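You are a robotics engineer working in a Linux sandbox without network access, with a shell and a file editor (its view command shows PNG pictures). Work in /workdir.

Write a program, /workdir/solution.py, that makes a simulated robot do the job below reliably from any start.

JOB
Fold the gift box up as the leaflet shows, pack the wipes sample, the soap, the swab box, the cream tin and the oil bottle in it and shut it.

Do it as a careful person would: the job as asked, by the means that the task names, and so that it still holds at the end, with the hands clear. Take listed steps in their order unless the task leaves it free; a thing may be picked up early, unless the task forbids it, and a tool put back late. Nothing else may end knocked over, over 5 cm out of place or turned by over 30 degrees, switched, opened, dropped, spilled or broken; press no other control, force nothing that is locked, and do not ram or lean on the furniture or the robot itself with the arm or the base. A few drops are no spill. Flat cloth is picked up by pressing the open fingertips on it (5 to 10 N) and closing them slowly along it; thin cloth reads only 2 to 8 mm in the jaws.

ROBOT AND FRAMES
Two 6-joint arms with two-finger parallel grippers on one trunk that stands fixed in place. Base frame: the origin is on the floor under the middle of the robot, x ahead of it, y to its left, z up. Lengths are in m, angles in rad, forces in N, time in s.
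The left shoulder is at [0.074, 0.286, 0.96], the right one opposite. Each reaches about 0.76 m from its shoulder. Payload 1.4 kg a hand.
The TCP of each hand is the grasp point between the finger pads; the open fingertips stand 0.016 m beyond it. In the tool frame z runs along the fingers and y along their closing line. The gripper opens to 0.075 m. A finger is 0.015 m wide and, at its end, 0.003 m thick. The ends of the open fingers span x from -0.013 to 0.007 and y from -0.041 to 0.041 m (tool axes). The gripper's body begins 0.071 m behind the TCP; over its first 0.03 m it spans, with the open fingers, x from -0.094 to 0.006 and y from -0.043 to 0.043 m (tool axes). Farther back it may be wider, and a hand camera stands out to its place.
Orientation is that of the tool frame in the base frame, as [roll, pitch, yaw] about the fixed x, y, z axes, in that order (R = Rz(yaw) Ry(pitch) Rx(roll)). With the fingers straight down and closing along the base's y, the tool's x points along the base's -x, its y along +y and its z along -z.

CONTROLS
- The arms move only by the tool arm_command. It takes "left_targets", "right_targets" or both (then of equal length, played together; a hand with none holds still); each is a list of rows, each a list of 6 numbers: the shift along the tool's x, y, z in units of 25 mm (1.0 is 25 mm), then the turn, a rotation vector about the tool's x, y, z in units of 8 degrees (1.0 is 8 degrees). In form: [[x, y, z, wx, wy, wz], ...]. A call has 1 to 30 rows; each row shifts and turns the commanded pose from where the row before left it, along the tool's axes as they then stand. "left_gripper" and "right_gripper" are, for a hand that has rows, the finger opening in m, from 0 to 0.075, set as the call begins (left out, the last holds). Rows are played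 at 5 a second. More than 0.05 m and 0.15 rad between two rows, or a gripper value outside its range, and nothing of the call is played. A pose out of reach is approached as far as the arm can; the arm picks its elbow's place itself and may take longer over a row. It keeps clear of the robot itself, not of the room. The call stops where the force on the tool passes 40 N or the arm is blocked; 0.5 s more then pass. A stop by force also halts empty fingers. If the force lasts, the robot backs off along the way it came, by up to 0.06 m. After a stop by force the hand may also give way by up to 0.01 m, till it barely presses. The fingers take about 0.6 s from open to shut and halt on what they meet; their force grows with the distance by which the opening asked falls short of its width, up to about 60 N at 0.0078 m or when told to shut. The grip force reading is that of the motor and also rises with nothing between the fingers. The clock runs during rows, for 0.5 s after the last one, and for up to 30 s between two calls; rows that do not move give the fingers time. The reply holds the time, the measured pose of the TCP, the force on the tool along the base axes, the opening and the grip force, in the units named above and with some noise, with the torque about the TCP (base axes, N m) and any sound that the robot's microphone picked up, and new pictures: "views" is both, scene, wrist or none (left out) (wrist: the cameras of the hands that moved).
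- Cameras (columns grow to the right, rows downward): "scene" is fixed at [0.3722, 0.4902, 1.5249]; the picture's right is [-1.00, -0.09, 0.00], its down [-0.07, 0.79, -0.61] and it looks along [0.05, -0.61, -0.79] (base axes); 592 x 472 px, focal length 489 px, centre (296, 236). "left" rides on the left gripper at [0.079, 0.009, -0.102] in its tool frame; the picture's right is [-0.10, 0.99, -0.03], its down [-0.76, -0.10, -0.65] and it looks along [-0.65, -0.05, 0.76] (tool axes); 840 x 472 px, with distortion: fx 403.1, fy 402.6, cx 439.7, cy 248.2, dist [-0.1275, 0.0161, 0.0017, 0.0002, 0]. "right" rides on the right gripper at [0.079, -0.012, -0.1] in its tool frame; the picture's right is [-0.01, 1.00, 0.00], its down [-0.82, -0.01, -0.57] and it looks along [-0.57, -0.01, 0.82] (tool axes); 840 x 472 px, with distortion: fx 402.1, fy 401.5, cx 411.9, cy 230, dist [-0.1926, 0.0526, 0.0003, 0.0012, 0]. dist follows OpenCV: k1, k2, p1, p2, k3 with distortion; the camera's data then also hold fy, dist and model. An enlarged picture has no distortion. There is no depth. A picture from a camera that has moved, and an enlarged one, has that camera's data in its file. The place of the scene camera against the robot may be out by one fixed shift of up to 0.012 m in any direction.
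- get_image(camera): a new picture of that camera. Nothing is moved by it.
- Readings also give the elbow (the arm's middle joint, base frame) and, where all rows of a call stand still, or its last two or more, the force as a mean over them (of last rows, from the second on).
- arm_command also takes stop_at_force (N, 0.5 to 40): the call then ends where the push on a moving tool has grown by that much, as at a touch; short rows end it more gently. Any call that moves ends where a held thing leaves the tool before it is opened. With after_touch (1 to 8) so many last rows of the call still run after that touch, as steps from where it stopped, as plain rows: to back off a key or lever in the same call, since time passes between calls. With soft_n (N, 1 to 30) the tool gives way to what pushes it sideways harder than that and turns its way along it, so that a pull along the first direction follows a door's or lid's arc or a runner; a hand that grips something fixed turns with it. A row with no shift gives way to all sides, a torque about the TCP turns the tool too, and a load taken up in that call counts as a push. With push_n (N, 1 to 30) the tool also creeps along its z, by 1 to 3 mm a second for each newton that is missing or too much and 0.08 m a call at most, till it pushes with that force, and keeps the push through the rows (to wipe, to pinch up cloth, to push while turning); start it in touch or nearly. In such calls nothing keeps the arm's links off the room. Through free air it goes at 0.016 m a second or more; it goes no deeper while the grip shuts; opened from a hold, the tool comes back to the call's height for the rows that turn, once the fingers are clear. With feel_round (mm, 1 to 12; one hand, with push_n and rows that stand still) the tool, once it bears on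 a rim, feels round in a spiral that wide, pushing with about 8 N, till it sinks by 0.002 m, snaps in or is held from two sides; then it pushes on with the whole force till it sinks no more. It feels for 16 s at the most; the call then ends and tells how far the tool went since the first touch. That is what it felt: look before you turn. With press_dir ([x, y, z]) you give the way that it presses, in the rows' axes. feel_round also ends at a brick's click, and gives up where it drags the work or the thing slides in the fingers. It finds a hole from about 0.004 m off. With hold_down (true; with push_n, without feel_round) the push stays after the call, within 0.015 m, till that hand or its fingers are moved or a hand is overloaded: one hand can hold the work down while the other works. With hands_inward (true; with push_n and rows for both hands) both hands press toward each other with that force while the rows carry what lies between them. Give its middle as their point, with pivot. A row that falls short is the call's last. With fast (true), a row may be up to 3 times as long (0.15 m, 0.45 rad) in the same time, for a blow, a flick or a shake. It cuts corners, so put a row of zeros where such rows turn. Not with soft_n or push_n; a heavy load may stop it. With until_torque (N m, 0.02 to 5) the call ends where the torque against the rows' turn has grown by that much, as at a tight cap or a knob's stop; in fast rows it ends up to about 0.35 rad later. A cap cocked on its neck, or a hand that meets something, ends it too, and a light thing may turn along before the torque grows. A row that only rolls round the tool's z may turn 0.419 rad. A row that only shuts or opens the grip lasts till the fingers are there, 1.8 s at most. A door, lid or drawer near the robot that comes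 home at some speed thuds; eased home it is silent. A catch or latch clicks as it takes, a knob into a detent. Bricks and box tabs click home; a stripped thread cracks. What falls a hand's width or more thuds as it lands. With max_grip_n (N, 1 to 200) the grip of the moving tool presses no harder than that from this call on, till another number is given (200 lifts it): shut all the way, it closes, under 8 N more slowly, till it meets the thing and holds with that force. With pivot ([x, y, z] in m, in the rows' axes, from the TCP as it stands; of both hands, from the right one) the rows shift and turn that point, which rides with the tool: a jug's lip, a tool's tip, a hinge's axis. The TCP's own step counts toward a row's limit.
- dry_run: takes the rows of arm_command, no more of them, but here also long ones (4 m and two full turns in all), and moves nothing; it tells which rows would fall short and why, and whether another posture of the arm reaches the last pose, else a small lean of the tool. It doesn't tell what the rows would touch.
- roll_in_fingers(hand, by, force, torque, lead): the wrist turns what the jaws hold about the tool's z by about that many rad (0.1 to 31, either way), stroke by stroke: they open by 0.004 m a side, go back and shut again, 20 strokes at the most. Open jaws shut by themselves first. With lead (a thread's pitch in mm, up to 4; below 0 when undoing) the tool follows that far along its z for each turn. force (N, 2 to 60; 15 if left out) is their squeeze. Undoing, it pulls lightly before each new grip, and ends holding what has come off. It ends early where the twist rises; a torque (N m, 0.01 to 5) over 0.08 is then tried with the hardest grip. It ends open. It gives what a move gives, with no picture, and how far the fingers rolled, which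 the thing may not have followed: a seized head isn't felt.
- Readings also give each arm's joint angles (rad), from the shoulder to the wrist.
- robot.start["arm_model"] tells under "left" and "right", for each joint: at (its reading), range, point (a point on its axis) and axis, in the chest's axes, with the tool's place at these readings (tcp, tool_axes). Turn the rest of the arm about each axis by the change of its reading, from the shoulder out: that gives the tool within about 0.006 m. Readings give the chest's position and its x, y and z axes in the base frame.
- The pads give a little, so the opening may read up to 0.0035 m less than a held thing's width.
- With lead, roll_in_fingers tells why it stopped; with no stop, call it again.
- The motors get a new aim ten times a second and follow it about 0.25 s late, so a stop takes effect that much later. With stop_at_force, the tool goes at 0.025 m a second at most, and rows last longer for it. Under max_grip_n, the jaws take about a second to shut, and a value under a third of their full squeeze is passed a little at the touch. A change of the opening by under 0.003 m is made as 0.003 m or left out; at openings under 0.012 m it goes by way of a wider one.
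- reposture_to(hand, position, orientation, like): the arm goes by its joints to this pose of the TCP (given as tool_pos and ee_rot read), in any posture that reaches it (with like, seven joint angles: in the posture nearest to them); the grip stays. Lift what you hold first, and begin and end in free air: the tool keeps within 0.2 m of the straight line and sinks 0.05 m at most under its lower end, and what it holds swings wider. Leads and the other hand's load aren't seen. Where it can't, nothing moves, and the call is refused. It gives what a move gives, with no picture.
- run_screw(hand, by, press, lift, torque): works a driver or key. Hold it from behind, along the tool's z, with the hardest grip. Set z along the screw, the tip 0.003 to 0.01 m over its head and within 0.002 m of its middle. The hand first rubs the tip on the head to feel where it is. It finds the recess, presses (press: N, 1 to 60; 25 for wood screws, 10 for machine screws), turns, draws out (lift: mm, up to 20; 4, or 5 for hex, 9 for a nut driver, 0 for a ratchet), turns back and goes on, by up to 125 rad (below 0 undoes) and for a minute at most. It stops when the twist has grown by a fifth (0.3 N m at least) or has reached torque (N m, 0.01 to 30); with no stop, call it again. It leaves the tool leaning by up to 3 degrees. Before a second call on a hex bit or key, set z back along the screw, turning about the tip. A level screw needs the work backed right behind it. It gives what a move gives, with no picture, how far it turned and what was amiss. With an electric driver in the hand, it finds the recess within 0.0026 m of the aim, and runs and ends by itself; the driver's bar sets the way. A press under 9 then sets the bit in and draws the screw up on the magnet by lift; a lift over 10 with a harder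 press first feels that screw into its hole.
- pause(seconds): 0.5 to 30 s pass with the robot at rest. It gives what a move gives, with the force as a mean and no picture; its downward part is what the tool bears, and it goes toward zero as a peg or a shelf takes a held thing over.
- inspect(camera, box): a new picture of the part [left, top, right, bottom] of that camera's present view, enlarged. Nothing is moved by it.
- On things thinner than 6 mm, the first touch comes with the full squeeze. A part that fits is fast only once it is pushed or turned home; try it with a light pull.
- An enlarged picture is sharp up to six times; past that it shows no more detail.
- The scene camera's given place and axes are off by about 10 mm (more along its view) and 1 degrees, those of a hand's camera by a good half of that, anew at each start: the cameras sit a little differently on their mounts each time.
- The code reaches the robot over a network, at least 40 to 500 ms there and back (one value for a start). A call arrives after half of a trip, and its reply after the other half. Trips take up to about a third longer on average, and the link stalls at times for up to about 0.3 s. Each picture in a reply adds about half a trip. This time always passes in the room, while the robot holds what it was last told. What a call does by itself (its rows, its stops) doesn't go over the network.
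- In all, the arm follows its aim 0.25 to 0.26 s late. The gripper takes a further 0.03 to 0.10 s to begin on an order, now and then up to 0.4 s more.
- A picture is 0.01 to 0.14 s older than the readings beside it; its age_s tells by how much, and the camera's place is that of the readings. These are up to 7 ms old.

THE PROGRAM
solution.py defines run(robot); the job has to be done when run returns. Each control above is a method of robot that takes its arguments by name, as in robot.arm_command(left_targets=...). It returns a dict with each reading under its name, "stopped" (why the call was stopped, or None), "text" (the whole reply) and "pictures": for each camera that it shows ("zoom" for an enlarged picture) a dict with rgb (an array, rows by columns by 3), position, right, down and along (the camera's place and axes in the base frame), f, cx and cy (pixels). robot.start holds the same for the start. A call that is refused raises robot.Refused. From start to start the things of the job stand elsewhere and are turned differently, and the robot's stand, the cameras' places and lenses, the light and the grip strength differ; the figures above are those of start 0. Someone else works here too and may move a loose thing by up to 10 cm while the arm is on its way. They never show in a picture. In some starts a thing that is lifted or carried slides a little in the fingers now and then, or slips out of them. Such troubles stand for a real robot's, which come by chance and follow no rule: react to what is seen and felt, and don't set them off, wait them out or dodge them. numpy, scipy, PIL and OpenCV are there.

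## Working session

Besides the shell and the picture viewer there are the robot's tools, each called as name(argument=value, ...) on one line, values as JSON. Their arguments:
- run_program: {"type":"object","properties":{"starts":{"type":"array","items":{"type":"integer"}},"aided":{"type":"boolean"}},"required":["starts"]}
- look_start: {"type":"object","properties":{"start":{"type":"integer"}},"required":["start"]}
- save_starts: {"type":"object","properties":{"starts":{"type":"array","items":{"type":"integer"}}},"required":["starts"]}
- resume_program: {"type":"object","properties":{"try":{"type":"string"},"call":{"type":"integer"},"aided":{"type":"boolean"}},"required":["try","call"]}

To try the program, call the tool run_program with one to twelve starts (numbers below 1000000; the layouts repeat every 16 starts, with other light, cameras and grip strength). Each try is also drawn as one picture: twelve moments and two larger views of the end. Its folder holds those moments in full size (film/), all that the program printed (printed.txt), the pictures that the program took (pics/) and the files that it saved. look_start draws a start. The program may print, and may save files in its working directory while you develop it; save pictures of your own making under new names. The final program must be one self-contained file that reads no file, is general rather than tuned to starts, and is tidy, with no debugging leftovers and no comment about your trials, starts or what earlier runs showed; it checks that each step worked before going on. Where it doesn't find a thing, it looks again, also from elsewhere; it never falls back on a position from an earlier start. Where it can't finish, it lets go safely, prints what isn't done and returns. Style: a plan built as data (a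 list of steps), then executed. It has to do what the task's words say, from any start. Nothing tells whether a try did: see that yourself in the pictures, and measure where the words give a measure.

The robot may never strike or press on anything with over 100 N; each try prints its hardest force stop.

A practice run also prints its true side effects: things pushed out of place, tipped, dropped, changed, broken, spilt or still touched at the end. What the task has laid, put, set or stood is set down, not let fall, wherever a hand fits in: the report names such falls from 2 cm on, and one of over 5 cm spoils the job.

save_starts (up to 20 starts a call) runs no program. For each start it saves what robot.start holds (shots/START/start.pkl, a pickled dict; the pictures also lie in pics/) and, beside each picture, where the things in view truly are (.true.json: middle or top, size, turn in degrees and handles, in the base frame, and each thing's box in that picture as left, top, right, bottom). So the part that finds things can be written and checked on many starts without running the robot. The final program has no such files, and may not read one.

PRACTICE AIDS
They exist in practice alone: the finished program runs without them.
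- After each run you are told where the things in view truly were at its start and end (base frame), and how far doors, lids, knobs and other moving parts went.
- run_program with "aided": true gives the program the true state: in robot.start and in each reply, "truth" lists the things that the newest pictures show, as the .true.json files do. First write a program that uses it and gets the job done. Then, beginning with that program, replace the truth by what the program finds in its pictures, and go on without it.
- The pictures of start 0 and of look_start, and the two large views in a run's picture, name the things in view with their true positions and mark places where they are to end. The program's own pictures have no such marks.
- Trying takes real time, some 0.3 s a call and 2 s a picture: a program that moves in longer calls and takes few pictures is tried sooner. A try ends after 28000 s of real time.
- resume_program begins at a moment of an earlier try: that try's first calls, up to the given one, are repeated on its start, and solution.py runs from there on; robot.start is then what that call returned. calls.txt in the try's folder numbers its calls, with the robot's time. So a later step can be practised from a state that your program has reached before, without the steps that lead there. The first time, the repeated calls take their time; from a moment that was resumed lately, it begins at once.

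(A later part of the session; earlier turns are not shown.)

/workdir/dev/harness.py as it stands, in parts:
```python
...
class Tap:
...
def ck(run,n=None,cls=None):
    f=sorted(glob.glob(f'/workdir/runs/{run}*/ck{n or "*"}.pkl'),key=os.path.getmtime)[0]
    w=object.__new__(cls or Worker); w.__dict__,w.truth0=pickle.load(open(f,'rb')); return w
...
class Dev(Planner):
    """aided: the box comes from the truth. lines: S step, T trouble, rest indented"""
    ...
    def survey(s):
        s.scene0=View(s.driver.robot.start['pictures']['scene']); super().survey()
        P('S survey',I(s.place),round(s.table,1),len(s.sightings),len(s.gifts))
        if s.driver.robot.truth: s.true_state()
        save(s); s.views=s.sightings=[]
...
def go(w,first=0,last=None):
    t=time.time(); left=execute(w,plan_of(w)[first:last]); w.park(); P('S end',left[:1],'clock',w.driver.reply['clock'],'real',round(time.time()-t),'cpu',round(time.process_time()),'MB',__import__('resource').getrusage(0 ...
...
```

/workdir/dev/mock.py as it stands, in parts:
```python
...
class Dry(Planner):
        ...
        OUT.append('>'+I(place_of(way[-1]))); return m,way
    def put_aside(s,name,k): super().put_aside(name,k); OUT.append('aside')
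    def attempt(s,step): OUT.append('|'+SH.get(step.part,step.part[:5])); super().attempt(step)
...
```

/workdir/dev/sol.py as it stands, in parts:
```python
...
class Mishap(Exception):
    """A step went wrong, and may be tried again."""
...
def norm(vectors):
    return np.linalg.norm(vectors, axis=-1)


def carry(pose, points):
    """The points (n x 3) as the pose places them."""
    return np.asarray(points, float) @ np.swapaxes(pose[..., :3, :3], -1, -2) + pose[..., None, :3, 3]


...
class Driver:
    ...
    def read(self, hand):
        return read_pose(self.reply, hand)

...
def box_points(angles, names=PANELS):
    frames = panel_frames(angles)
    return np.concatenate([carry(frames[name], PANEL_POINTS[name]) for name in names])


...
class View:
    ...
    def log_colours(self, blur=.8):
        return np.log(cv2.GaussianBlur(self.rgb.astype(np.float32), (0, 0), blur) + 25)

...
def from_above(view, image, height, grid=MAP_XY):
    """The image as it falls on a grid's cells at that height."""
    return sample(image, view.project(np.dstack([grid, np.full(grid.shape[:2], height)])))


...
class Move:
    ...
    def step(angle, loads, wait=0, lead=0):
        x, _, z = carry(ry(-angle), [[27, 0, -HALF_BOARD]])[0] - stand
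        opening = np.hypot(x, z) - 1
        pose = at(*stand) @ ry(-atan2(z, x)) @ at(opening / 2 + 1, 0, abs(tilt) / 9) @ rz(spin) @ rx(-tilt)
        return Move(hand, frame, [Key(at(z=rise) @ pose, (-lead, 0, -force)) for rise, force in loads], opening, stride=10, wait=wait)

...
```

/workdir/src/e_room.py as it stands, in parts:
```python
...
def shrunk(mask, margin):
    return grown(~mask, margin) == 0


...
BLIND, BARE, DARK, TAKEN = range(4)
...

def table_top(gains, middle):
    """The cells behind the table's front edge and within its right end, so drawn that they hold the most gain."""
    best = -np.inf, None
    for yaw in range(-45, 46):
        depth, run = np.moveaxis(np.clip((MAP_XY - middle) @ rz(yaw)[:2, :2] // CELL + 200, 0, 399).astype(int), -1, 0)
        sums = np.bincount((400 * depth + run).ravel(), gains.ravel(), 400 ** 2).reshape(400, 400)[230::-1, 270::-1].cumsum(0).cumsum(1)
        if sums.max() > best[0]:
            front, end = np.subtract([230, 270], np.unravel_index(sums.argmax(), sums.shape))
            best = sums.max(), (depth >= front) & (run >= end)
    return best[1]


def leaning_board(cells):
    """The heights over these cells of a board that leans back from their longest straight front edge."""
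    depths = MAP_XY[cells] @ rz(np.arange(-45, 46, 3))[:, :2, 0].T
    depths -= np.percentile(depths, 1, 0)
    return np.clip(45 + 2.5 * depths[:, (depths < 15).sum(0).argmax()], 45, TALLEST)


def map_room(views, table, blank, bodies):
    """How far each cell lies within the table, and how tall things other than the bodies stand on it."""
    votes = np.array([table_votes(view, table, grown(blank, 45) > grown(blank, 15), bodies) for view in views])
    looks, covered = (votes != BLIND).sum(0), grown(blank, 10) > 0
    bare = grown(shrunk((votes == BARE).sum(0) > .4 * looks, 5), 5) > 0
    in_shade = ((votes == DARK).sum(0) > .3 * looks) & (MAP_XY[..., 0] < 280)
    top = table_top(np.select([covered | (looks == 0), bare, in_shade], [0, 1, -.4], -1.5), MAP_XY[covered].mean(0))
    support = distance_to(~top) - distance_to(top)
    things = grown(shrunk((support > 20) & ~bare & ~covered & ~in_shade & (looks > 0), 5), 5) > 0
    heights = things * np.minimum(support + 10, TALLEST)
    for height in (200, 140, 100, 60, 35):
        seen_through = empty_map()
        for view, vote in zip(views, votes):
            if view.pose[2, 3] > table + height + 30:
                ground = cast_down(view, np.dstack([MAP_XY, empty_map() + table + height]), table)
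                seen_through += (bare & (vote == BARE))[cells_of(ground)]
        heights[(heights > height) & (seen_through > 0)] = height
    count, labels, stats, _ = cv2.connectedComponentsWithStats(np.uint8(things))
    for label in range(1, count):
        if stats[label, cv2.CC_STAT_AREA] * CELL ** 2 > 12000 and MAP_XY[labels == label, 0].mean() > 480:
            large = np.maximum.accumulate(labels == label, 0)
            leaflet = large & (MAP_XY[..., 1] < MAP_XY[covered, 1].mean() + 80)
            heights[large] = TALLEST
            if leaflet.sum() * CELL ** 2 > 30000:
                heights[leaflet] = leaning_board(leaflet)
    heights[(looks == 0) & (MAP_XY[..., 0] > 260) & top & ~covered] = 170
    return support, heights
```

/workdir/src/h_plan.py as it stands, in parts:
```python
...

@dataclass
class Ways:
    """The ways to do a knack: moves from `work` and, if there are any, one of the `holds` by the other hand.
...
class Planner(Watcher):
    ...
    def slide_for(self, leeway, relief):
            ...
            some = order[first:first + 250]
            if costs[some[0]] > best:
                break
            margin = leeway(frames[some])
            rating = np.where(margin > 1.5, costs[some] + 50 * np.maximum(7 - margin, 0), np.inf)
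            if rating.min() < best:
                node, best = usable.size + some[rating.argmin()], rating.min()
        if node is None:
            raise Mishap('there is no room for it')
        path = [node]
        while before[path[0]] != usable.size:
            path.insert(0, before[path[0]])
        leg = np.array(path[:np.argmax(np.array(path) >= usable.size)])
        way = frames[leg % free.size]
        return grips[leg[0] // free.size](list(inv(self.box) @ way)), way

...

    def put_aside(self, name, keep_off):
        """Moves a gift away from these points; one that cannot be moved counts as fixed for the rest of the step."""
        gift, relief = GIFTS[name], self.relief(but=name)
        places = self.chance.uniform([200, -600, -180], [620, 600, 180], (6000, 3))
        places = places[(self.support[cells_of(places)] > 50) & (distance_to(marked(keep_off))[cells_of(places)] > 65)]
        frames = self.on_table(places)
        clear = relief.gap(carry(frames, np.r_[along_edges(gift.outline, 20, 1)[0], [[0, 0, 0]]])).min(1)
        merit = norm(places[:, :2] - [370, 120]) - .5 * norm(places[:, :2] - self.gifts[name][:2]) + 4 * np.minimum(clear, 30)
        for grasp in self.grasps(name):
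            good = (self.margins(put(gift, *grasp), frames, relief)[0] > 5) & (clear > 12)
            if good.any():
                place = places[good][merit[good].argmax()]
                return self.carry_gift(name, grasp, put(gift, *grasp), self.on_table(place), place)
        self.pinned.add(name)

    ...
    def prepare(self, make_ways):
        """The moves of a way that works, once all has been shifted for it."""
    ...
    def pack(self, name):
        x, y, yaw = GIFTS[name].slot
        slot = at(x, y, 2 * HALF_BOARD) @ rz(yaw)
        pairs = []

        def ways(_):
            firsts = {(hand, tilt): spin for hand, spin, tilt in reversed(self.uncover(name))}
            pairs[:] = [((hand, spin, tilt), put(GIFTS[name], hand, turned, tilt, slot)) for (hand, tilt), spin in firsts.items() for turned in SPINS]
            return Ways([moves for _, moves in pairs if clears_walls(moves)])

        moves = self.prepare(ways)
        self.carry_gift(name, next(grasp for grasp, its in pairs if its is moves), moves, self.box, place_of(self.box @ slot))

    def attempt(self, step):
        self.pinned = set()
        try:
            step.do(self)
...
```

```bash
cd /workdir; python - <<'P'
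s=open('src/h_plan.py').read()
s=s.replace("def put_aside(self, name, keep_off):","def put_aside(self, name, keep_off, outward=1):")
s=s.replace("merit = norm(places[:, :2] - [370, 120]) - .5","merit = outward * norm(places[:, :2] - [370, 120]) - .5")
s=s.replace('''        moves = self.prepare(ways)
        self.carry_gift''','''        try:
            moves = self.prepare(ways)
        except NoRoom:
            self.put_aside(name, carry(self.box, box_points(self.angles)), outward=-1)
            moves = self.prepare(ways)
        self.carry_gift''')
s=s.replace("raise Mishap('there is no room for it')","raise NoRoom('there is no room for it')")
s=s.replace('''@dataclass
class Ways:''','''class NoRoom(Mishap):
    """No place of the box allows a step."""


@dataclass
class Ways:''')
open('src/h_plan.py','w').write(s)
for f in ('dev/harness.py','dev/mock.py'):
    s=open(f).read(); s=s.replace("def put_aside(s,name,k):","def put_aside(s,name,k,**kw):").replace("put_aside(name,k)","put_aside(name,k,**kw)"); open(f,'w').write(s)
P
dev/build; cat > solution.py <<'P'
import sys; sys.path.insert(0,'/workdir/dev')
from harness import *
def run(robot):
    w=Dev(Tap(robot)); w.survey(); go(w)
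P
cp solution.py dev/full.py
```

```text
(no output)
```

run_program(starts=[11,0,8], aided=true)

```text
start 11: the program ran to its end; ended at 1952 s after 816 calls; force stops 0; side effects: none; picture: runs/069_start11/film.png
truly, at the start (base frame, m): gift box middle [0.465, 0.118, 0.733], turned 4.0 degrees; wipes sample middle [0.37, -0.156, 0.742], turned -147.0 degrees; gift box inside top [0.465, 0.12, 0.734], turned 4.0 degrees; soap middle [0.539, -0.197, 0.741], turned 61.0 degrees; swab box middle [0.269, -0.135, 0.74], turned -178.0 degrees; cream tin middle [0.5, -0.087, 0.74], turned 157.0 degrees; oil bottle middle [0.271, 0.061, 0.74], turned -46.0 degrees; gift box left side middle [0.322, 0.107, 0.733], turned to -0.0 degrees (shut 90.0, open 0.0); gift box left front ear middle [0.329, 0.018, 0.733], turned to -0.0 degrees (shut 90.0, open 0.0); gift box left back ear middle [0.315, 0.193, 0.733], turned to 0.0 degrees (shut 90.0, open 0.0); gift box front wall middle [0.472, 0.031, 0.733], turned to -0.1 degrees (shut 90.0, open 0.0); gift box back wall middle [0.459, 0.204, 0.733], turned to -0.0 degrees (shut 90.0, open 0.0); gift box wall top middle [0.474, 0.006, 0.733], turned to 0.0 degrees (shut 90.0, open 0.0); gift box left lid wing middle [0.319, 0.278, 0.733], turned to 0.0 degrees (shut 90.0, open 0.0); gift box inner wall middle [0.476, -0.02, 0.733], turned to 0.0 degrees (shut 90.0, open 0.0); gift box lid middle [0.452, 0.286, 0.733], turned to 0.1 degrees (shut 90.0, open 0.0)
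truly, at the end (base frame, m): gift box middle [0.336, 0.158, 0.733], turned -4.0 degrees; gift box inside top [0.336, 0.159, 0.734], turned -4.0 degrees; tub nozzle middle [0.412, 0.508, 0.744], turned -115.0 degrees; gift box left back ear middle [0.245, 0.226, 0.755], turned to 89.7 degrees (shut 90.0, open 0.0); gift box back wall middle [0.341, 0.223, 0.756], turned to 87.5 degrees (shut 90.0, open 0.0); gift box left lid wing middle [0.221, 0.172, 0.758], turned to 95.2 degrees (shut 90.0, open 0.0); gift box left side middle [0.215, 0.167, 0.756], turned to 89.8 degrees (shut 90.0, open 0.0); gift box lid middle [0.337, 0.165, 0.775], turned to 95.7 degrees (shut 90.0, open 0.0)
truly, parts that move: gift box left side turns from 90 (shut) to 0 (open) degrees: -0 at the start, -0.1 to 132.2 on the way, 89.8 at the end; gift box left front ear turns from 90 (shut) to 0 (open) degrees: -0 at the start, -0 to 150.6 on the way, 89.6 at the end; gift box left back ear turns from 90 (shut) to 0 (open) degrees: 0 at the start, -1.1 to 157.7 on the way, 89.7 at the end; gift box front wall turns from 90 (shut) to 0 (open) degrees: -0.1 at the start, -4.2 to 90 on the way, 89.4 at the end; gift box back wall turns from 90 (shut) to 0 (open) degrees: -0 at the start, -4.6 to 90.7 on the way, 87.5 at the end; gift box wall top turns from 90 (shut) to 0 (open) degrees: 0 at the start, 0 to 97 on the way, 80.4 at the end; gift box left lid wing turns from 90 (shut) to 0 (open) degrees: 0 at the start, 0 to 159.8 on the way, 95.2 at the end; gift box inner wall turns from 90 (shut) to 0 (open) degrees: 0 at the start, 0 to 110.2 on the way, 98.5 at the end

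start 0: the program ran to its end; ended at 1301 s after 556 calls; force stops 0; side effects: none; picture: runs/069_start0/film.png
truly, at the start (base frame, m): gift box middle [0.414, 0.071, 0.737], turned -87.0 degrees; wipes sample middle [0.337, -0.27, 0.747], turned 70.0 degrees; gift box inside top [0.416, 0.071, 0.739], turned -87.0 degrees; soap middle [0.511, -0.357, 0.746], turned 128.0 degrees; swab box middle [0.572, -0.136, 0.745], turned 70.0 degrees; cream tin middle [0.36, -0.189, 0.745], turned 3.0 degrees; oil bottle middle [0.437, -0.3, 0.745], turned 75.0 degrees; gift box inner wall middle [0.276, 0.064, 0.737], turned to 0.0 degrees (shut 90.0, open 0.0); gift box wall top middle [0.301, 0.065, 0.737], turned to 0.0 degrees (shut 90.0, open 0.0); gift box front wall middle [0.327, 0.067, 0.737], turned to -0.1 degrees (shut 90.0, open 0.0); gift box right front ear middle [0.332, -0.077, 0.737], turned to -0.0 degrees (shut 90.0, open 0.0); gift box left front ear middle [0.318, 0.21, 0.737], turned to -0.0 degrees (shut 90.0, open 0.0); gift box right side middle [0.421, -0.073, 0.737], turned to -0.0 degrees (shut 90.0, open 0.0); gift box left side middle [0.407, 0.215, 0.737], turned to -0.0 degrees (shut 90.0, open 0.0); gift box back wall middle [0.501, 0.075, 0.737], turned to -0.0 degrees (shut 90.0, open 0.0); gift box right back ear middle [0.507, -0.069, 0.737], turned to 0.0 degrees (shut 90.0, open 0.0)
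truly, at the end (base frame, m): gift box middle [0.523, 0.156, 0.737], turned -41.0 degrees; wipes sample middle [0.337, -0.27, 0.747], turned 70.0 degrees; gift box inside top [0.524, 0.157, 0.739], turned -41.0 degrees; soap middle [0.511, -0.357, 0.746], turned 128.0 degrees; swab box middle [0.572, -0.136, 0.745], turned 70.0 degrees; cream tin middle [0.36, -0.189, 0.745], turned 3.0 degrees; oil bottle middle [0.437, -0.3, 0.745], turned 75.0 degrees; gift box left side middle [0.429, 0.239, 0.76], turned to 79.1 degrees (shut 90.0, open 0.0)
truly, parts that move: gift box inner wall turns from 90 (shut) to 0 (open) degrees: 0 at the start, -1.5 to 111.2 on the way, 64.1 at the end; gift box wall top turns from 90 (shut) to 0 (open) degrees: 0 at the start, -0.9 to 95.3 on the way, 38.1 at the end; gift box front wall turns from 90 (shut) to 0 (open) degrees: -0.1 at the start, -0.1 to 93.1 on the way, 43.6 at the end; gift box right front ear turns from 90 (shut) to 0 (open) degrees: -0 at the start, -0.9 to 155.3 on the way, 87.4 at the end; gift box left front ear turns from 90 (shut) to 0 (open) degrees: -0 at the start, -0.7 to 154.5 on the way, 92.2 at the end; gift box right side turns from 90 (shut) to 0 (open) degrees: -0 at the start, -0.1 to 132 on the way, 78.8 at the end; gift box left side turns from 90 (shut) to 0 (open) degrees: -0 at the start, -0.1 to 132.6 on the way, 79.1 at the end; gift box back wall turns from 90 (shut) to 0 (open) degrees: -0 at the start, -4 to 0.5 on the way, -0.1 at the end

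start 8: the program ran to its end; ended at 780 s after 342 calls; force stops 0; side effects: gift on the floor; picture: runs/069_start8/film.png
truly, at the start (base frame, m): gift box middle [0.485, 0.191, 0.736], turned 108.0 degrees; wipes sample middle [0.638, -0.014, 0.745], turned 174.0 degrees; gift box inside top [0.484, 0.19, 0.738], turned 108.0 degrees; soap middle [0.504, -0.229, 0.744], turned 45.0 degrees; swab box middle [0.553, -0.115, 0.743], turned 104.0 degrees; cream tin middle [0.461, -0.123, 0.743], turned -162.0 degrees; oil bottle middle [0.354, -0.14, 0.743], turned 111.0 degrees; gift box lid middle [0.325, 0.139, 0.736], turned to 0.1 degrees (shut 90.0, open 0.0); gift box lid flap middle [0.252, 0.116, 0.736], turned to -0.0 degrees (shut 90.0, open 0.0); gift box left lid wing middle [0.363, 0.011, 0.736], turned to 0.0 degrees (shut 90.0, open 0.0); gift box back wall middle [0.403, 0.164, 0.736], turned to -0.0 degrees (shut 90.0, open 0.0); gift box left back ear middle [0.447, 0.027, 0.736], turned to 0.0 degrees (shut 90.0, open 0.0); gift box right lid wing middle [0.282, 0.266, 0.736], turned to 0.0 degrees (shut 90.0, open 0.0); gift box right back ear middle [0.359, 0.301, 0.736], turned to 0.0 degrees (shut 90.0, open 0.0); gift box left side middle [0.529, 0.053, 0.736], turned to -0.0 degrees (shut 90.0, open 0.0); gift box right side middle [0.441, 0.328, 0.736], turned to -0.0 degrees (shut 90.0, open 0.0)
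truly, at the end (base frame, m): gift box middle [0.418, 0.133, -0.004], turned -2.0 degrees; wipes sample middle [0.638, -0.014, 0.745], turned 174.0 degrees; gift box inside top [0.418, 0.134, -0.002], turned -2.0 degrees; soap middle [0.504, -0.229, 0.744], turned 45.0 degrees; swab box middle [0.553, -0.115, 0.743], turned 104.0 degrees; cream tin middle [0.461, -0.123, 0.743], turned -162.0 degrees; oil bottle middle [0.354, -0.14, 0.743], turned 111.0 degrees; tub nozzle middle [0.41, 0.501, 0.747], turned -54.0 degrees; wipes roll middle [0.446, 0.675, 0.776], turned -127.0 degrees; wipes roll middle [0.501, 0.643, 0.776], turned -64.0 degrees; tub nozzle middle [0.541, 0.492, 0.747], turned -32.0 degrees
truly, parts that move: gift box lid turns from 90 (shut) to 0 (open) degrees: 0.1 at the start, -1.3 to 0.8 on the way, -1.3 at the end; gift box lid flap turns from 90 (shut) to 0 (open) degrees: -0 at the start, -0 to -0 on the way, -0 at the end; gift box left lid wing turns from 90 (shut) to 0 (open) degrees: 0 at the start, 0 to 0.2 on the way, 0.2 at the end; gift box back wall turns from 90 (shut) to 0 (open) degrees: -0 at the start, -2 to 1.1 on the way, -1.4 at the end; gift box left back ear turns from 90 (shut) to 0 (open) degrees: 0 at the start, 0 to 155.6 on the way, 93.4 at the end; gift box right lid wing turns from 90 (shut) to 0 (open) degrees: 0 at the start, 0 to 0.1 on the way, 0.1 at the end; gift box right back ear turns from 90 (shut) to 0 (open) degrees: 0 at the start, -0.1 to 0 on the way, -0.1 at the end; gift box left side turns from 90 (shut) to 0 (open) degrees: -0 at the start, -0.1 to 132.4 on the way, 78.4 at the end
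```

```bash
cd /workdir; dev/o 3 '^[SMT]'
```

```text
== 069_start0
S survey [418,65,-88] 735.9 20 5
S 59-73 rs bend [414,67,-90] rbe=14
M slide left [414,67,-90] -> [334,147,-90] 3s
M slide left [359,119,-88] -> [339,159,-88] 2s
S 73-115 rs lever [348,144,-86] rs=26
S 115-131 rs stand [351,147,-87] rs=65
M slide right [351,147,-87] -> [371,147,-107] 4s
S 131-159 ls bend [364,154,-105] lbe=14
S 159-174 ls lever [363,152,-105] ls=26
S 174-190 ls stand [364,149,-104] ls=65
S 190-206 left side's crease press [363,145,-104] ls=79 lbe=9
S 206-221 right side's crease press [364,150,-104] rs=78 rbe=8
S 221-237 rbe turn [363,150,-104] rbe=95
M slide right [363,150,-104] -> [363,150,-84] 5s
S 237-267 rfe turn [370,146,-88]
M slide right [370,146,-88] -> [370,106,-58] 5s
S 267-297 lbe turn [366,110,-60] lbe=94
M slide right [366,110,-60] -> [426,50,-60] 5s
S 297-328 lfe turn [430,62,-57]
S 328-344 fw start [432,62,-58] fw=24
M slide right [432,62,-58] -> [432,82,-48] 5s
S 344-372 fw push [435,81,-49] fw=34 FAILED
S 372-387 fw push [434,80,-49] fw=46
S 387-403 fw bend [438,82,-48] fw=53 wt=19 FAILED
S 403-419 fw bend [442,88,-48] fw=42 wt=54
S 419-452 fw tuck [442,88,-48] fw=54 iw=61 ls=84 rs=84 FAILED
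T trouble: the fingers do not hold what they should
S 452-475 fw tuck [459,102,-50] wt=42 iw=64 ls=79 FAILED
T trouble: the fingers do not hold what they should
S 475-498 fw tuck [481,124,-49] fw=48 wt=38 rs=79 FAILED
T trouble: the fingers do not hold what they should
S 498-512 fw bend [494,129,-49] fw=42 FAILED
T trouble: the fingers do not hold what they should
S 512-526 fw bend [506,137,-45] FAILED
T trouble: the fingers do not hold what they should
S 526-540 fw bend [517,143,-44] FAILED
T trouble: the fingers do not hold what they should
S 540-554 fw bend [528,148,-42] FAILED
S end ['front wall'] clock 1301.1 real 1249 cpu 95 MB 305
== 069_start11
S survey [471,122,5] 730.9 20 5
M slide left [471,122,5] -> [351,202,5] 5s
M aside oil bottle [276,63,-45] [394,597,24]
M slide left [385,184,11] -> [345,204,11] 5s
S 59-106 rs bend [354,196,12] rbe=14
S 106-122 rs lever [351,196,12] rs=26
S 122-139 rs stand [351,188,12] rs=65
M slide left [351,188,12] -> [371,188,52] 7s
S 139-166 ls bend [367,181,51] lfe=14
S 166-182 ls lever [365,180,51] ls=26
S 182-198 ls stand [359,181,52] ls=65
S 198-214 left side's crease press [357,184,53] ls=79 lfe=9
S 214-230 right side's crease press [352,177,53] rs=79 rbe=10
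S 230-245 rbe turn [355,174,55] rbe=94
M slide left [355,174,55] -> [335,214,-5] 10s
S 245-276 rfe turn [337,213,-6]
M slide left [337,213,-6] -> [377,193,-26] 10s
S 276-306 lbe turn [373,187,-24] lbe=95
M slide left [373,187,-24] -> [433,187,-24] 10s
S 306-336 lfe turn [428,200,-17]
M slide left [428,200,-17] -> [428,200,-7] 11s
S 336-366 fw start [424,202,-6] fw=25
S 366-381 fw push [424,202,-6] fw=44
S 381-397 fw bend [420,202,-5] fw=35 wt=55
M slide left [420,202,-5] -> [380,162,-5] 8s
S 397-448 fw tuck [375,160,-6] wt=83 iw=96
S 448-464 bw start [370,175,-13] bw=20
S 464-480 flap fold [373,170,-12] flap=62
M slide right [373,170,-12] -> [393,170,-22] 6s
S 480-510 lw start [390,168,-23] lw=58
S 510-532 lw crease [391,165,-23] lw=96
M slide right [391,165,-23] -> [331,125,-53] 5s
S 532-562 rw start [326,113,-51] rw=59
S 562-584 rw crease [325,114,-51] rw=97
M slide right [325,114,-51] -> [305,114,-31] 5s
S 584-614 bw push [308,115,-31] bw=47
M slide right [308,115,-31] -> [328,115,-31] 5s
T trouble: the wipes sample has been moved
S 614-639 wipes sample pack [324,119,-31] FAILED
S 639-656 wipes sample pack [324,119,-31] 
S 656-672 soap pack [322,114,-32] 
S 672-689 swab box pack [322,114,-32] 
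S 689-706 cream tin pack [322,114,-32] 
T trouble: the oil bottle is not where it should be
S 706-726 oil bottle pack [321,112,-32] FAILED
M slide left [321,112,-32] -> [381,212,-22] 5s
M slide left [377,210,-22] -> [377,330,-12] 5s
M slide left [376,325,-13] -> [336,45,-13] 4s
M slide right [339,46,-13] -> [339,166,-3] 5s
T trouble: the oil bottle cannot be got at
S 726-791 oil bottle pack [343,164,-4] 
S 791-814 lid shut [341,159,-3] bw=88 lid=96 flap=84
S end [] clock 1952.0 real 1935 cpu 198 MB 315
== 069_start8
S survey [495,189,108] 731.1 20 5
M slide left [495,189,108] -> [375,249,108] 2s
T trouble: a move ended early (left hand out of reach, approached as far as the arm can)
S 59-73 ls bend [386,251,119] FAILED
M slide left [386,251,119] -> [366,271,119] 2s
S 73-100 ls bend [366,268,118] lfe=14
S 100-116 ls lever [368,267,118] ls=26
S 116-132 ls stand [374,266,118] ls=66
S 132-145 rs bend [370,264,118] rfe=13
M slide left [370,264,118] -> [370,264,98] 3s
S 145-175 rs lever [371,261,97] rs=26
S 175-191 rs stand [372,256,96] rs=65
S 191-208 right side's crease press [370,249,96] rs=78
S 208-225 left side's crease press [364,259,100] ls=79
S 225-242 lbe turn [372,258,98]
M slide left [372,258,98] -> [332,198,78] 4s
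T trouble: the fingers do not hold what they should
S 242-270 lfe turn [428,131,-2] FAILED
T trouble: the fingers do not hold what they should
S 270-284 lfe turn [428,131,-2] FAILED
T trouble: the fingers do not hold what they should
S 284-298 lfe turn [428,131,-2] FAILED
T trouble: the fingers do not hold what they should
S 298-312 lfe turn [428,131,-2] FAILED
T trouble: the fingers do not hold what they should
S 312-326 lfe turn [428,131,-2] FAILED
T trouble: the fingers do not hold what they should
S 326-340 lfe turn [428,131,-2] FAILED
S end ['left front ear'] clock 779.9 real 643 cpu 60 MB 305
```

View /workdir/runs/069_start11/film.png

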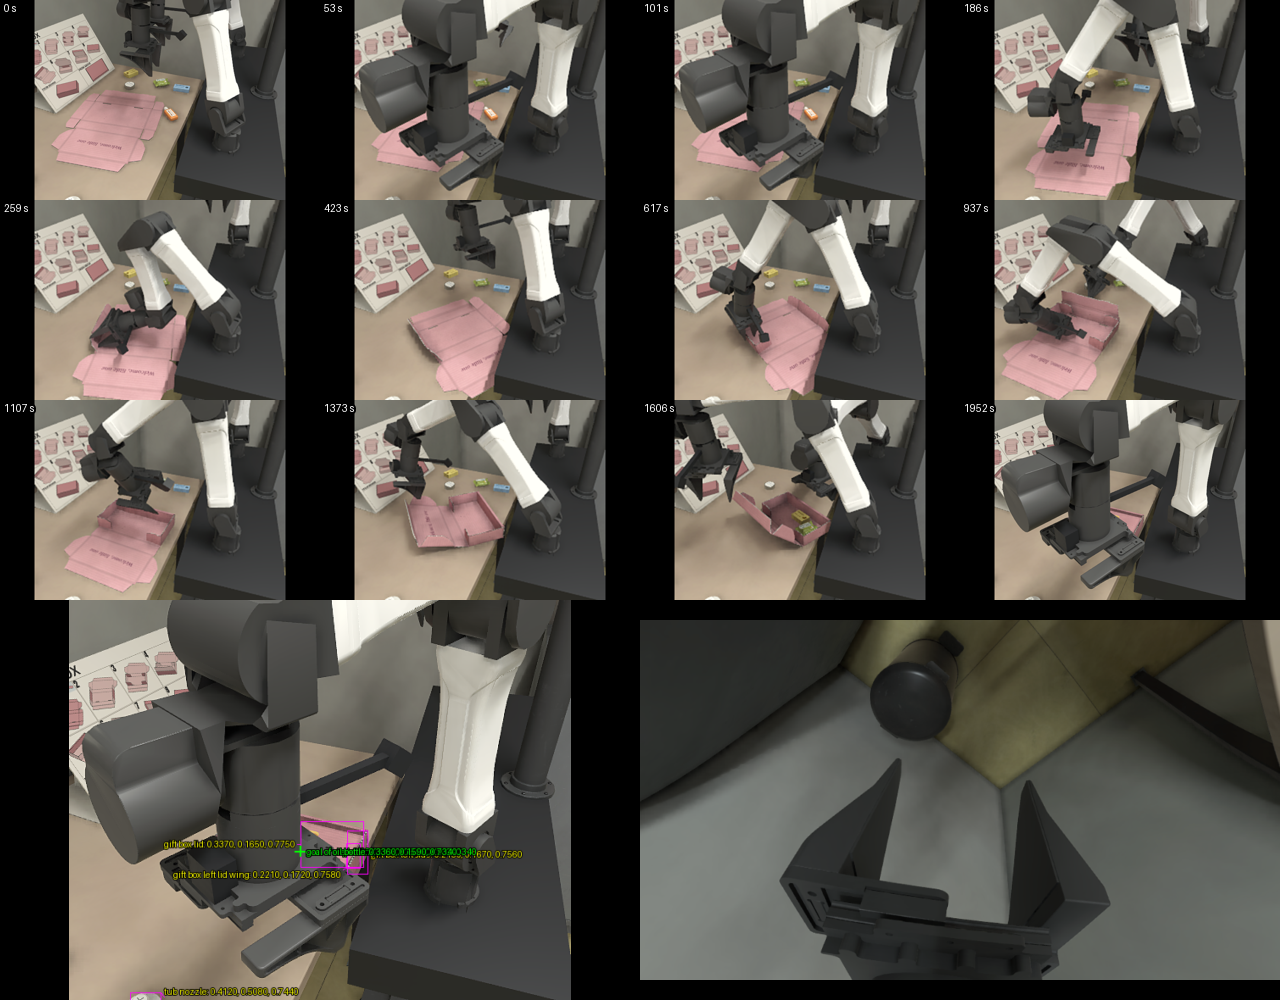

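```bash
cd /workdir
python dev/showmap.py 069_start{0,11,8}; sed -n '/^S 225/,/^S 242/p' runs/069_start8/out.txt; grep -n -A8 'slide left \[471' runs/069_start11/out.txt | head -5;  sed -n '/aside/,/^S/p' runs/069_start11/out.txt | head -22
```

```text
069_start0 5 7.3055174350738525
069_start11 5 8.191995859146118
069_start8 5 9.892173290252686
S 225-242 lbe turn [372,258,98] lbe=93
M slide left [372,258,98] -> [332,198,78] 4s
  way left [129,0,28] z [0,3,9] y [0,9,-3] q [17,18,46,8,-3,8]
  246 1 l d[1,0,0] 0deg F[0,0,-1] o29.6 g0
  247 2 l d[-1,-1,-1] 0deg F[0,0,0] o2.3 g57 rs=89 [362,257,736,97,0]
  248 3 l d[2,-2,-1] 1deg F[0,0,0] o2.3 g25 bw=-2 [326,202,737,79,0]
  249 4 l d[1,4,-5] 1deg F[0,2,1] o30.4 g0 rs=76 [258,310,556,76,75]
  heard thud, thud, thud
  way left [-120,-94,24] z [-2,0,10] y [-2,10,0] q [-55,35,20,30,9,27]
  260 1 l d[0,-1,2] 0deg F[1,0,0] o26.1 g0 [418,133,-4,-2,0]
  261 2 l d[1,-1,1] 0deg F[0,0,0] o0.0 g10
T   trouble: the fingers do not hold what they should
S 242-270 lfe turn [428,131,-2]  FAILED
3:M slide left [471,122,5] -> [351,202,5] 5s
4-  way left [0,0,57] z [0,0,10] y [-10,0,0] q [-48,30,18,42,0,-2]
5-  gift oil bottle [276,63,-48] true [278,61,-45] 0 [0.731, 0.749]
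6-  way left [0,0,5] z [0,0,10] y [-10,0,0] q [-48,38,20,32,0,0]
7-  62 0 l d[1,-2,2] 0deg F[0,0,0] o55.9 g0
M aside oil bottle [276,63,-45] [394,597,24]
  way left [0,150,3] z [0,0,10] y [0,-10,0] q [2,43,11,36,-1,-92]
  71 1 l d[1,0,2] 0deg F[0,-1,-1] o74.6 g0
  72 2 l d[-3,-4,0] 1deg F[-2,2,-6] o74.6 g0 [380,182,733,10,0]
  73 3 l d[-2,-5,-2] 1deg F[-1,0,1] o74.6 g0
M slide left [385,184,11] -> [345,204,11] 5s
  way left [0,150,3] z [0,0,10] y [0,-10,0] q [14,28,39,23,-1,-86]
  83 1 l d[0,-1,1] 0deg F[0,0,-1] o74.6 g0
  84 2 l d[-3,-3,0] 1deg F[-2,1,-5] o74.6 g0 [352,198,733,11,0]
  85 3 l d[-2,-4,-1] 1deg F[0,0,2] o74.6 g0
  way left [148,84,1] z [0,1,10] y [-10,0,0] q [4,56,-14,47,-4,-8]
  96 1 l d[-1,-1,-1] 1deg F[-2,-5,-25] o67.7 g0
  97 2 l d[-2,1,-1] 1deg F[-1,-4,-22] o61.9 g15
  98 3 l d[-2,1,-4] 1deg F[-2,-5,-20] o48.5 g17 rbe=38 [351,196,733,11,0]
  99 4 l d[0,5,-3] 1deg F[1,-1,0] o75.0 g0 rbe=14
S 59-106 rs bend [354,196,12] rbe=14
```

View /tmp/map.png

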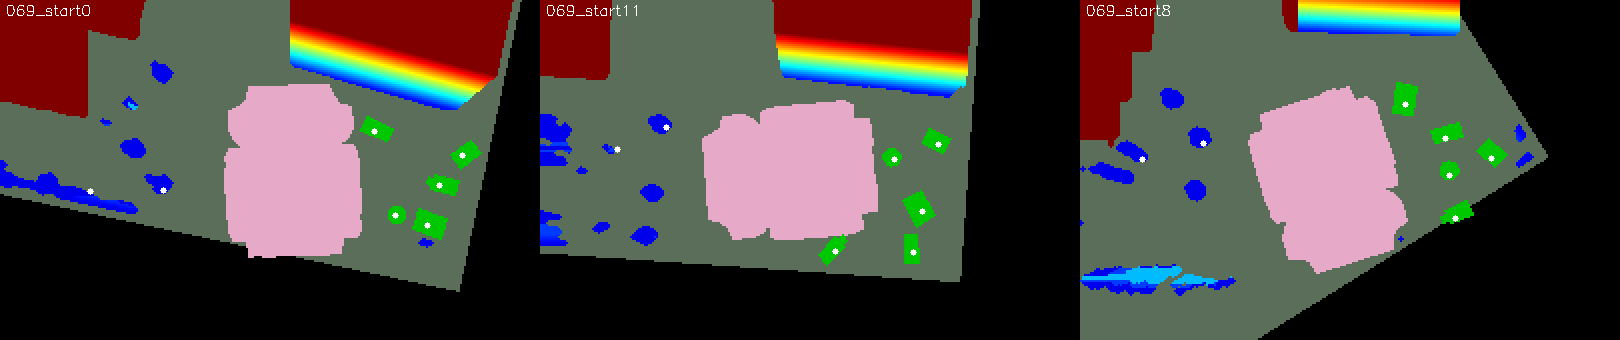

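```bash
cd /workdir; cat > /tmp/v.py <<'P'
import sys; sys.path.insert(0,'/workdir/dev')
from harness import *
w=ck(sys.argv[1],cls=Planner)
ims=[]
for v in w.views[:16]:
    a=from_above(v,v.rgb.astype(np.float32),w.table); ims.append(np.uint8(np.nan_to_num(a))[::-1,::-1,::-1])
cv2.imwrite('/tmp/v.png',np.vstack([np.hstack(ims[i:i+4]) for i in range(0,16,4)]))
P
python /tmp/v.py 069_start8
```

```text
(no output)
```

View /tmp/v.png

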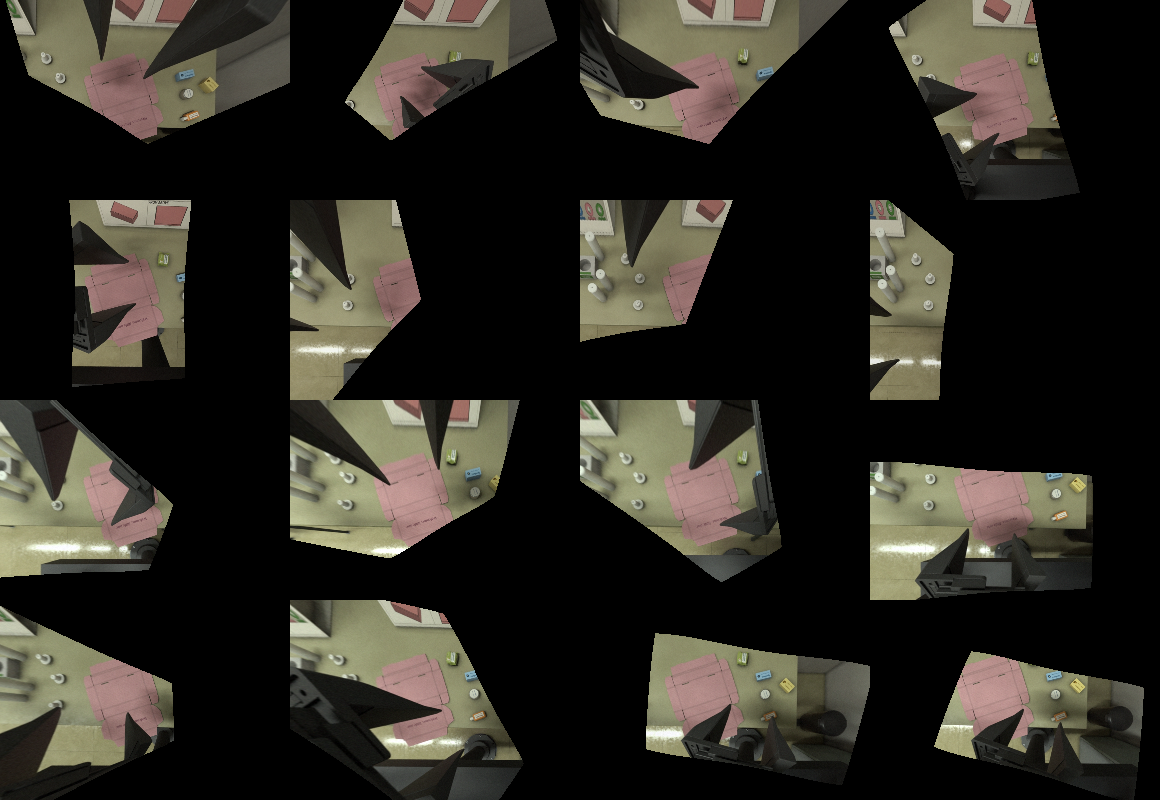

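```bash
cd /workdir; python - <<'P'
s=open('src/e_room.py').read()
a=s.index('def table_top'); b=s.index('def leaning_board')
s=s[:a]+'''def edges_on_table(view, table):
    """For each cell, a complex number: up to 1 in size on a clear edge, at twice the angle of its normal."""
    seen = from_above(view, view.log_colours(1.5), table)
    squares = ((np.gradient(seen, axis=0) + 1j * np.gradient(seen, axis=1)) ** 2).sum(2)
    return np.nan_to_num(squares) / (np.nan_to_num(np.abs(squares)) + .05 ** 2)


def table_top(edges, gains, middle):
    """The cells behind the table's front edge and within its right end, drawn along the edges and round the most gain."""
    best = -np.inf, None
    for yaw in np.arange(-45, 45, .5):
        depth, run = np.moveaxis(np.clip((MAP_XY - middle) @ rz(yaw)[:2, :2] // CELL + 200, 0, 399).astype(int), -1, 0)
        facing, gain = (np.bincount((400 * depth + run).ravel(), values.ravel(), 400 ** 2).reshape(400, 400)[260::-1, 300::-1]
                        for values in (edges.real * cos(2 * yaw) + edges.imag * sin(2 * yaw), gains))
        sums = (facing.cumsum(1) - facing.cumsum(0) + gain.cumsum(0).cumsum(1) / 150)[72:, 130:]
        if sums.max() > best[0]:
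            front, end = np.subtract([188, 170], np.unravel_index(sums.argmax(), sums.shape))
            best = sums.max(), (depth > front) & (run > end)
    return best[1]


'''+s[b:]
s=s.replace('''    top = table_top(np.select(''','''    edges = sum(edges_on_table(view, table) * shrunk(vote != BLIND, 10) for view, vote in zip(views, votes)) * ~covered / (looks + 1)
    top = table_top(edges, np.select(''')
open('src/e_room.py','w').write(s)
P
dev/build; python dev/showmap.py 067_start{1,2,3,4,5,6} 032_start9 069_start{0,8}
```

```text
067_start1 5 10.746350765228271
067_start2 5 7.727837324142456
067_start3 5 8.342206716537476
067_start4 5 7.4653801918029785
067_start5 5 7.717875242233276
067_start6 5 7.22760534286499
032_start9 5 7.277223825454712
069_start0 5 7.802814245223999
069_start8 5 7.613422870635986
```

View /tmp/map.png

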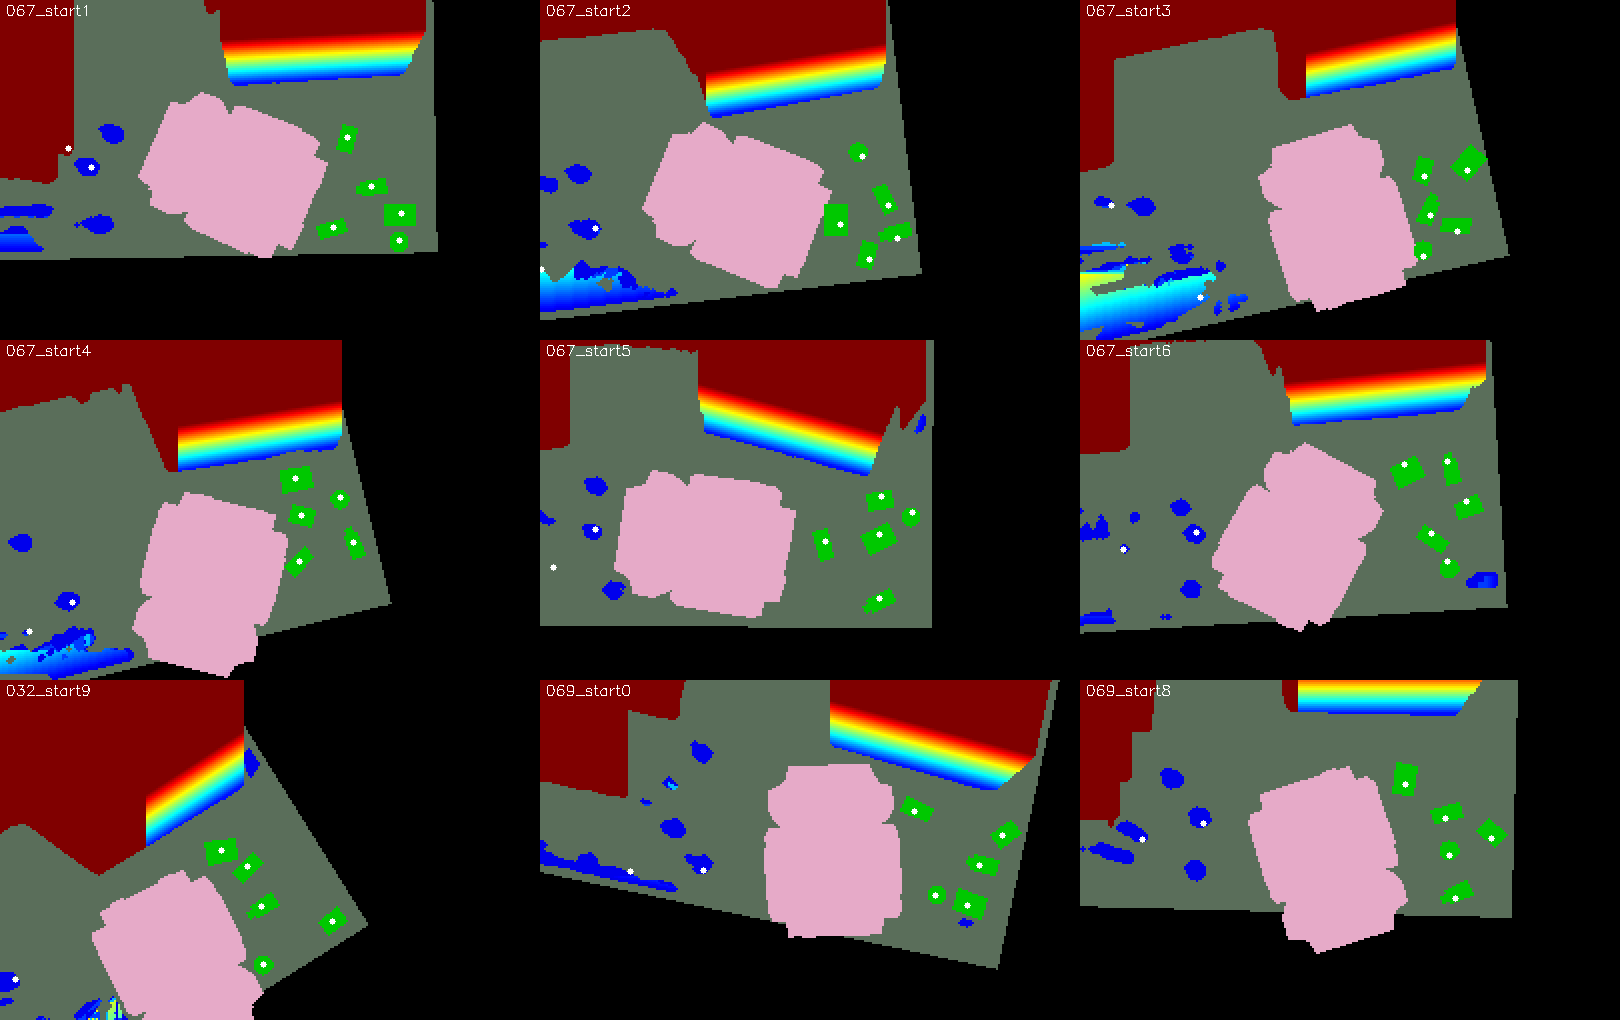

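```bash
cd /workdir; dev/o 3 | sed -n '/^S 328-344 fw/,/^S 452-475/p' | head -90
```

```text
S 328-344 fw start [432,62,-58] fw=24
M slide right [432,62,-58] -> [432,82,-48] 5s
 way right [129,0,28] z [0,-3,9] y [0,-9,-3] q [30,52,-14,31,4,0]
 347 1 r d[0,-1,2] 0deg F[0,1,0] o30.2 g0
 348 2 r d[1,0,2] 0deg F[0,0,0] o4.8 g2 rs=83 [426,72,737,-57,0]
 349 3 r d[2,0,2] 1deg F[-1,1,-1] o2.4 g26 [430,88,737,-48,0]
 350 4 r d[1,0,-2] 0deg F[0,0,0] o30.5 g0 rs=79
 way right [64,-276,65] z [4,-6,7] y [4,-6,-7] q [18,-7,72,-7,38,-41]
 361 2 l d[-4,4,-3] 2deg F[2,0,-18] o0.0 g43
 363 3 r d[3,-4,-1] 1deg F[0,3,0] o0.0 g40 fw=77 wt=6 iw=5
 364 4 r d[0,0,0] 0deg F[-1,-1,1] o0.0 g41 fw=34 wt=-1 iw=-1
 365 5 l d[0,-1,-5] 1deg F[-2,-2,0] o0.0 g43
S 344-372 fw push [435,81,-49] fw=34 FAILED
 way right [34,-213,65] z [4,-6,7] y [4,-6,-7] q [31,4,63,-16,31,-29]
 376 2 l d[-3,5,-3] 2deg F[0,0,-17] o0.0 g42
 378 3 r d[1,0,3] 1deg F[0,2,0] o0.0 g39 fw=82 wt=4 iw=3
 379 4 r d[0,1,0] 0deg F[1,0,0] o0.0 g38 fw=46 wt=1 iw=1
 380 5 l d[-1,-1,-3] 1deg F[1,0,0] o0.0 g42
S 372-387 fw push [434,80,-49] fw=46
 way left [0,-97,30] z [-3,-5,8] y [-10,1,-2] q [-55,42,11,27,29,0]
 391 1 l d[1,1,4] 1deg F[0,0,-1] o30.5 g0
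 392 2 l d[-2,0,-2] 1deg F[-1,2,-11] o2.9 g36 wt=12
 394 3 l d[4,18,11] 3deg F[1,-3,-13] o3.6 g37 wt=37 lfe=106 rfe=106 [421,74,737,-46,0]
 395 4 l d[6,4,11] 1deg F[-1,-1,-7] o3.1 g34 fw=75 wt=28 iw=0
 396 5 l d[-2,0,-3] 1deg F[1,1,2] o25.2 g0 fw=53 wt=19 [434,89,737,-47,0]
S 387-403 fw bend [438,82,-48] fw=53 wt=19 FAILED
 way left [0,-89,35] z [-3,-3,9] y [-10,1,-2] q [-48,39,10,28,17,3]
 407 1 l d[-1,1,3] 0deg F[0,0,0] o19.7 g0
 408 2 l d[0,2,2] 0deg F[1,0,-1] o2.6 g37 fw=54 iw=-2
 410 3 l d[-1,-2,-6] 1deg F[0,1,-7] o2.6 g31 fw=37 wt=94 iw=1
 411 4 l d[-2,1,-1] 1deg F[1,-2,-1] o2.4 g36 fw=41 wt=60 [438,95,737,-47,0]
 412 5 l d[-2,-1,-5] 1deg F[1,0,0] o25.4 g0 wt=54
S 403-419 fw bend [442,88,-48] fw=42 wt=54
 way right [0,-150,75] z [0,-7,7] y [-10,0,0] q [39,15,61,-34,6,90]
 424 2 l d[-3,3,-2] 2deg F[0,-2,-17] o0.0 g46
 425 3 r d[-1,-3,1] 1deg F[0,1,-1] o45.8 g0
 426 4 r d[2,-8,-10] 1deg F[0,0,-11] o46.3 g3 fw=85 wt=95 iw=7 lfe=105 rfe=105
 427 5 r d[2,-3,-1] 1deg F[1,2,0] o45.8 g0 fw=80 wt=63 iw=2 ls=79
 428 6 r d[2,-2,-4] 0deg F[0,1,-5] o46.1 g1 wt=82 iw=6 ls=86 lfe=106 rfe=107
 429 7 r d[1,2,6] 1deg F[0,3,-19] o46.1 g2 fw=86 iw=10 lfe=104 rfe=105
 430 8 r d[1,1,12] 1deg F[-1,5,-17] o33.1 g42 iw=21 lfe=103 rfe=103
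 431 9 r d[0,0,16] 1deg F[-1,4,-15] o19.4 g33 wt=48 lfe=100 rfe=100
 432 10 r d[2,-6,-4] 1deg F[0,1,-5] o28.1 g1 wt=86 iw=76
 434 11 r d[1,0,-2] 1deg F[0,-2,1] o8.4 g60 wt=69 iw=111
 435 12 r d[1,-1,-5] 0deg F[0,-1,1] o13.0 g1 iw=108
 436 13 r d[1,0,-4] 0deg F[0,0,0] o8.6 g33 iw=110
 438 14 r d[3,-5,-4] 1deg F[0,-2,-26] o8.6 g34 wt=72 iw=108
 439 15 r d[1,0,5] 1deg F[1,2,0] o8.6 g33
 440 16 r d[2,-3,-3] 0deg F[-1,0,0] o17.8 g0 wt=70
 443 18 r d[3,-7,-7] 1deg F[0,0,-23] o5.5 g0
 444 19 r d[0,-3,-2] 1deg F[0,-2,0] o5.5 g0
 445 20 l d[0,-2,-3] 1deg F[0,0,1] o0.0 g45 fw=54 wt=52 iw=61 ls=84
S 419-452 fw tuck [442,88,-48] fw=54 iw=61 ls=84 rs=84 FAILED
 way right [0,-150,75] z [0,-7,7] y [-10,0,0] q [39,15,61,-34,6,90]
 457 2 l d[-4,6,-3] 2deg F[2,-1,-18] o0.0 g46 rs=84
 458 3 r d[-1,-4,2] 0deg F[-1,1,-1] o45.6 g0
 459 4 r d[5,-12,-9] 2deg F[1,3,-11] o46.1 g2 fw=60 wt=54 iw=68 lfe=97 rfe=97
 460 5 r d[2,0,8] 1deg F[0,5,-4] o45.6 g0 fw=79 wt=48 iw=58 ls=83 lfe=94 rfe=102
 461 6 r d[1,-7,9] 1deg F[-1,8,-16] o45.6 g0 fw=74 wt=46 ls=82
 462 7 r d[1,-11,12] 1deg F[0,5,-25] o45.6 g0 fw=56 wt=50 iw=73 lfe=116 rfe=121
 463 8 r d[1,-12,18] 2deg F[-1,8,-23] o35.0 g43 fw=67 wt=15 iw=105 lfe=122 rfe=130
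 464 9 r d[1,-8,23] 1deg F[-1,8,-20] o34.8 g42 fw=69 rfe=132
T trouble: the fingers do not hold what they should
S 452-475 fw tuck [459,102,-50] wt=42 iw=64 ls=79 FAILED
```

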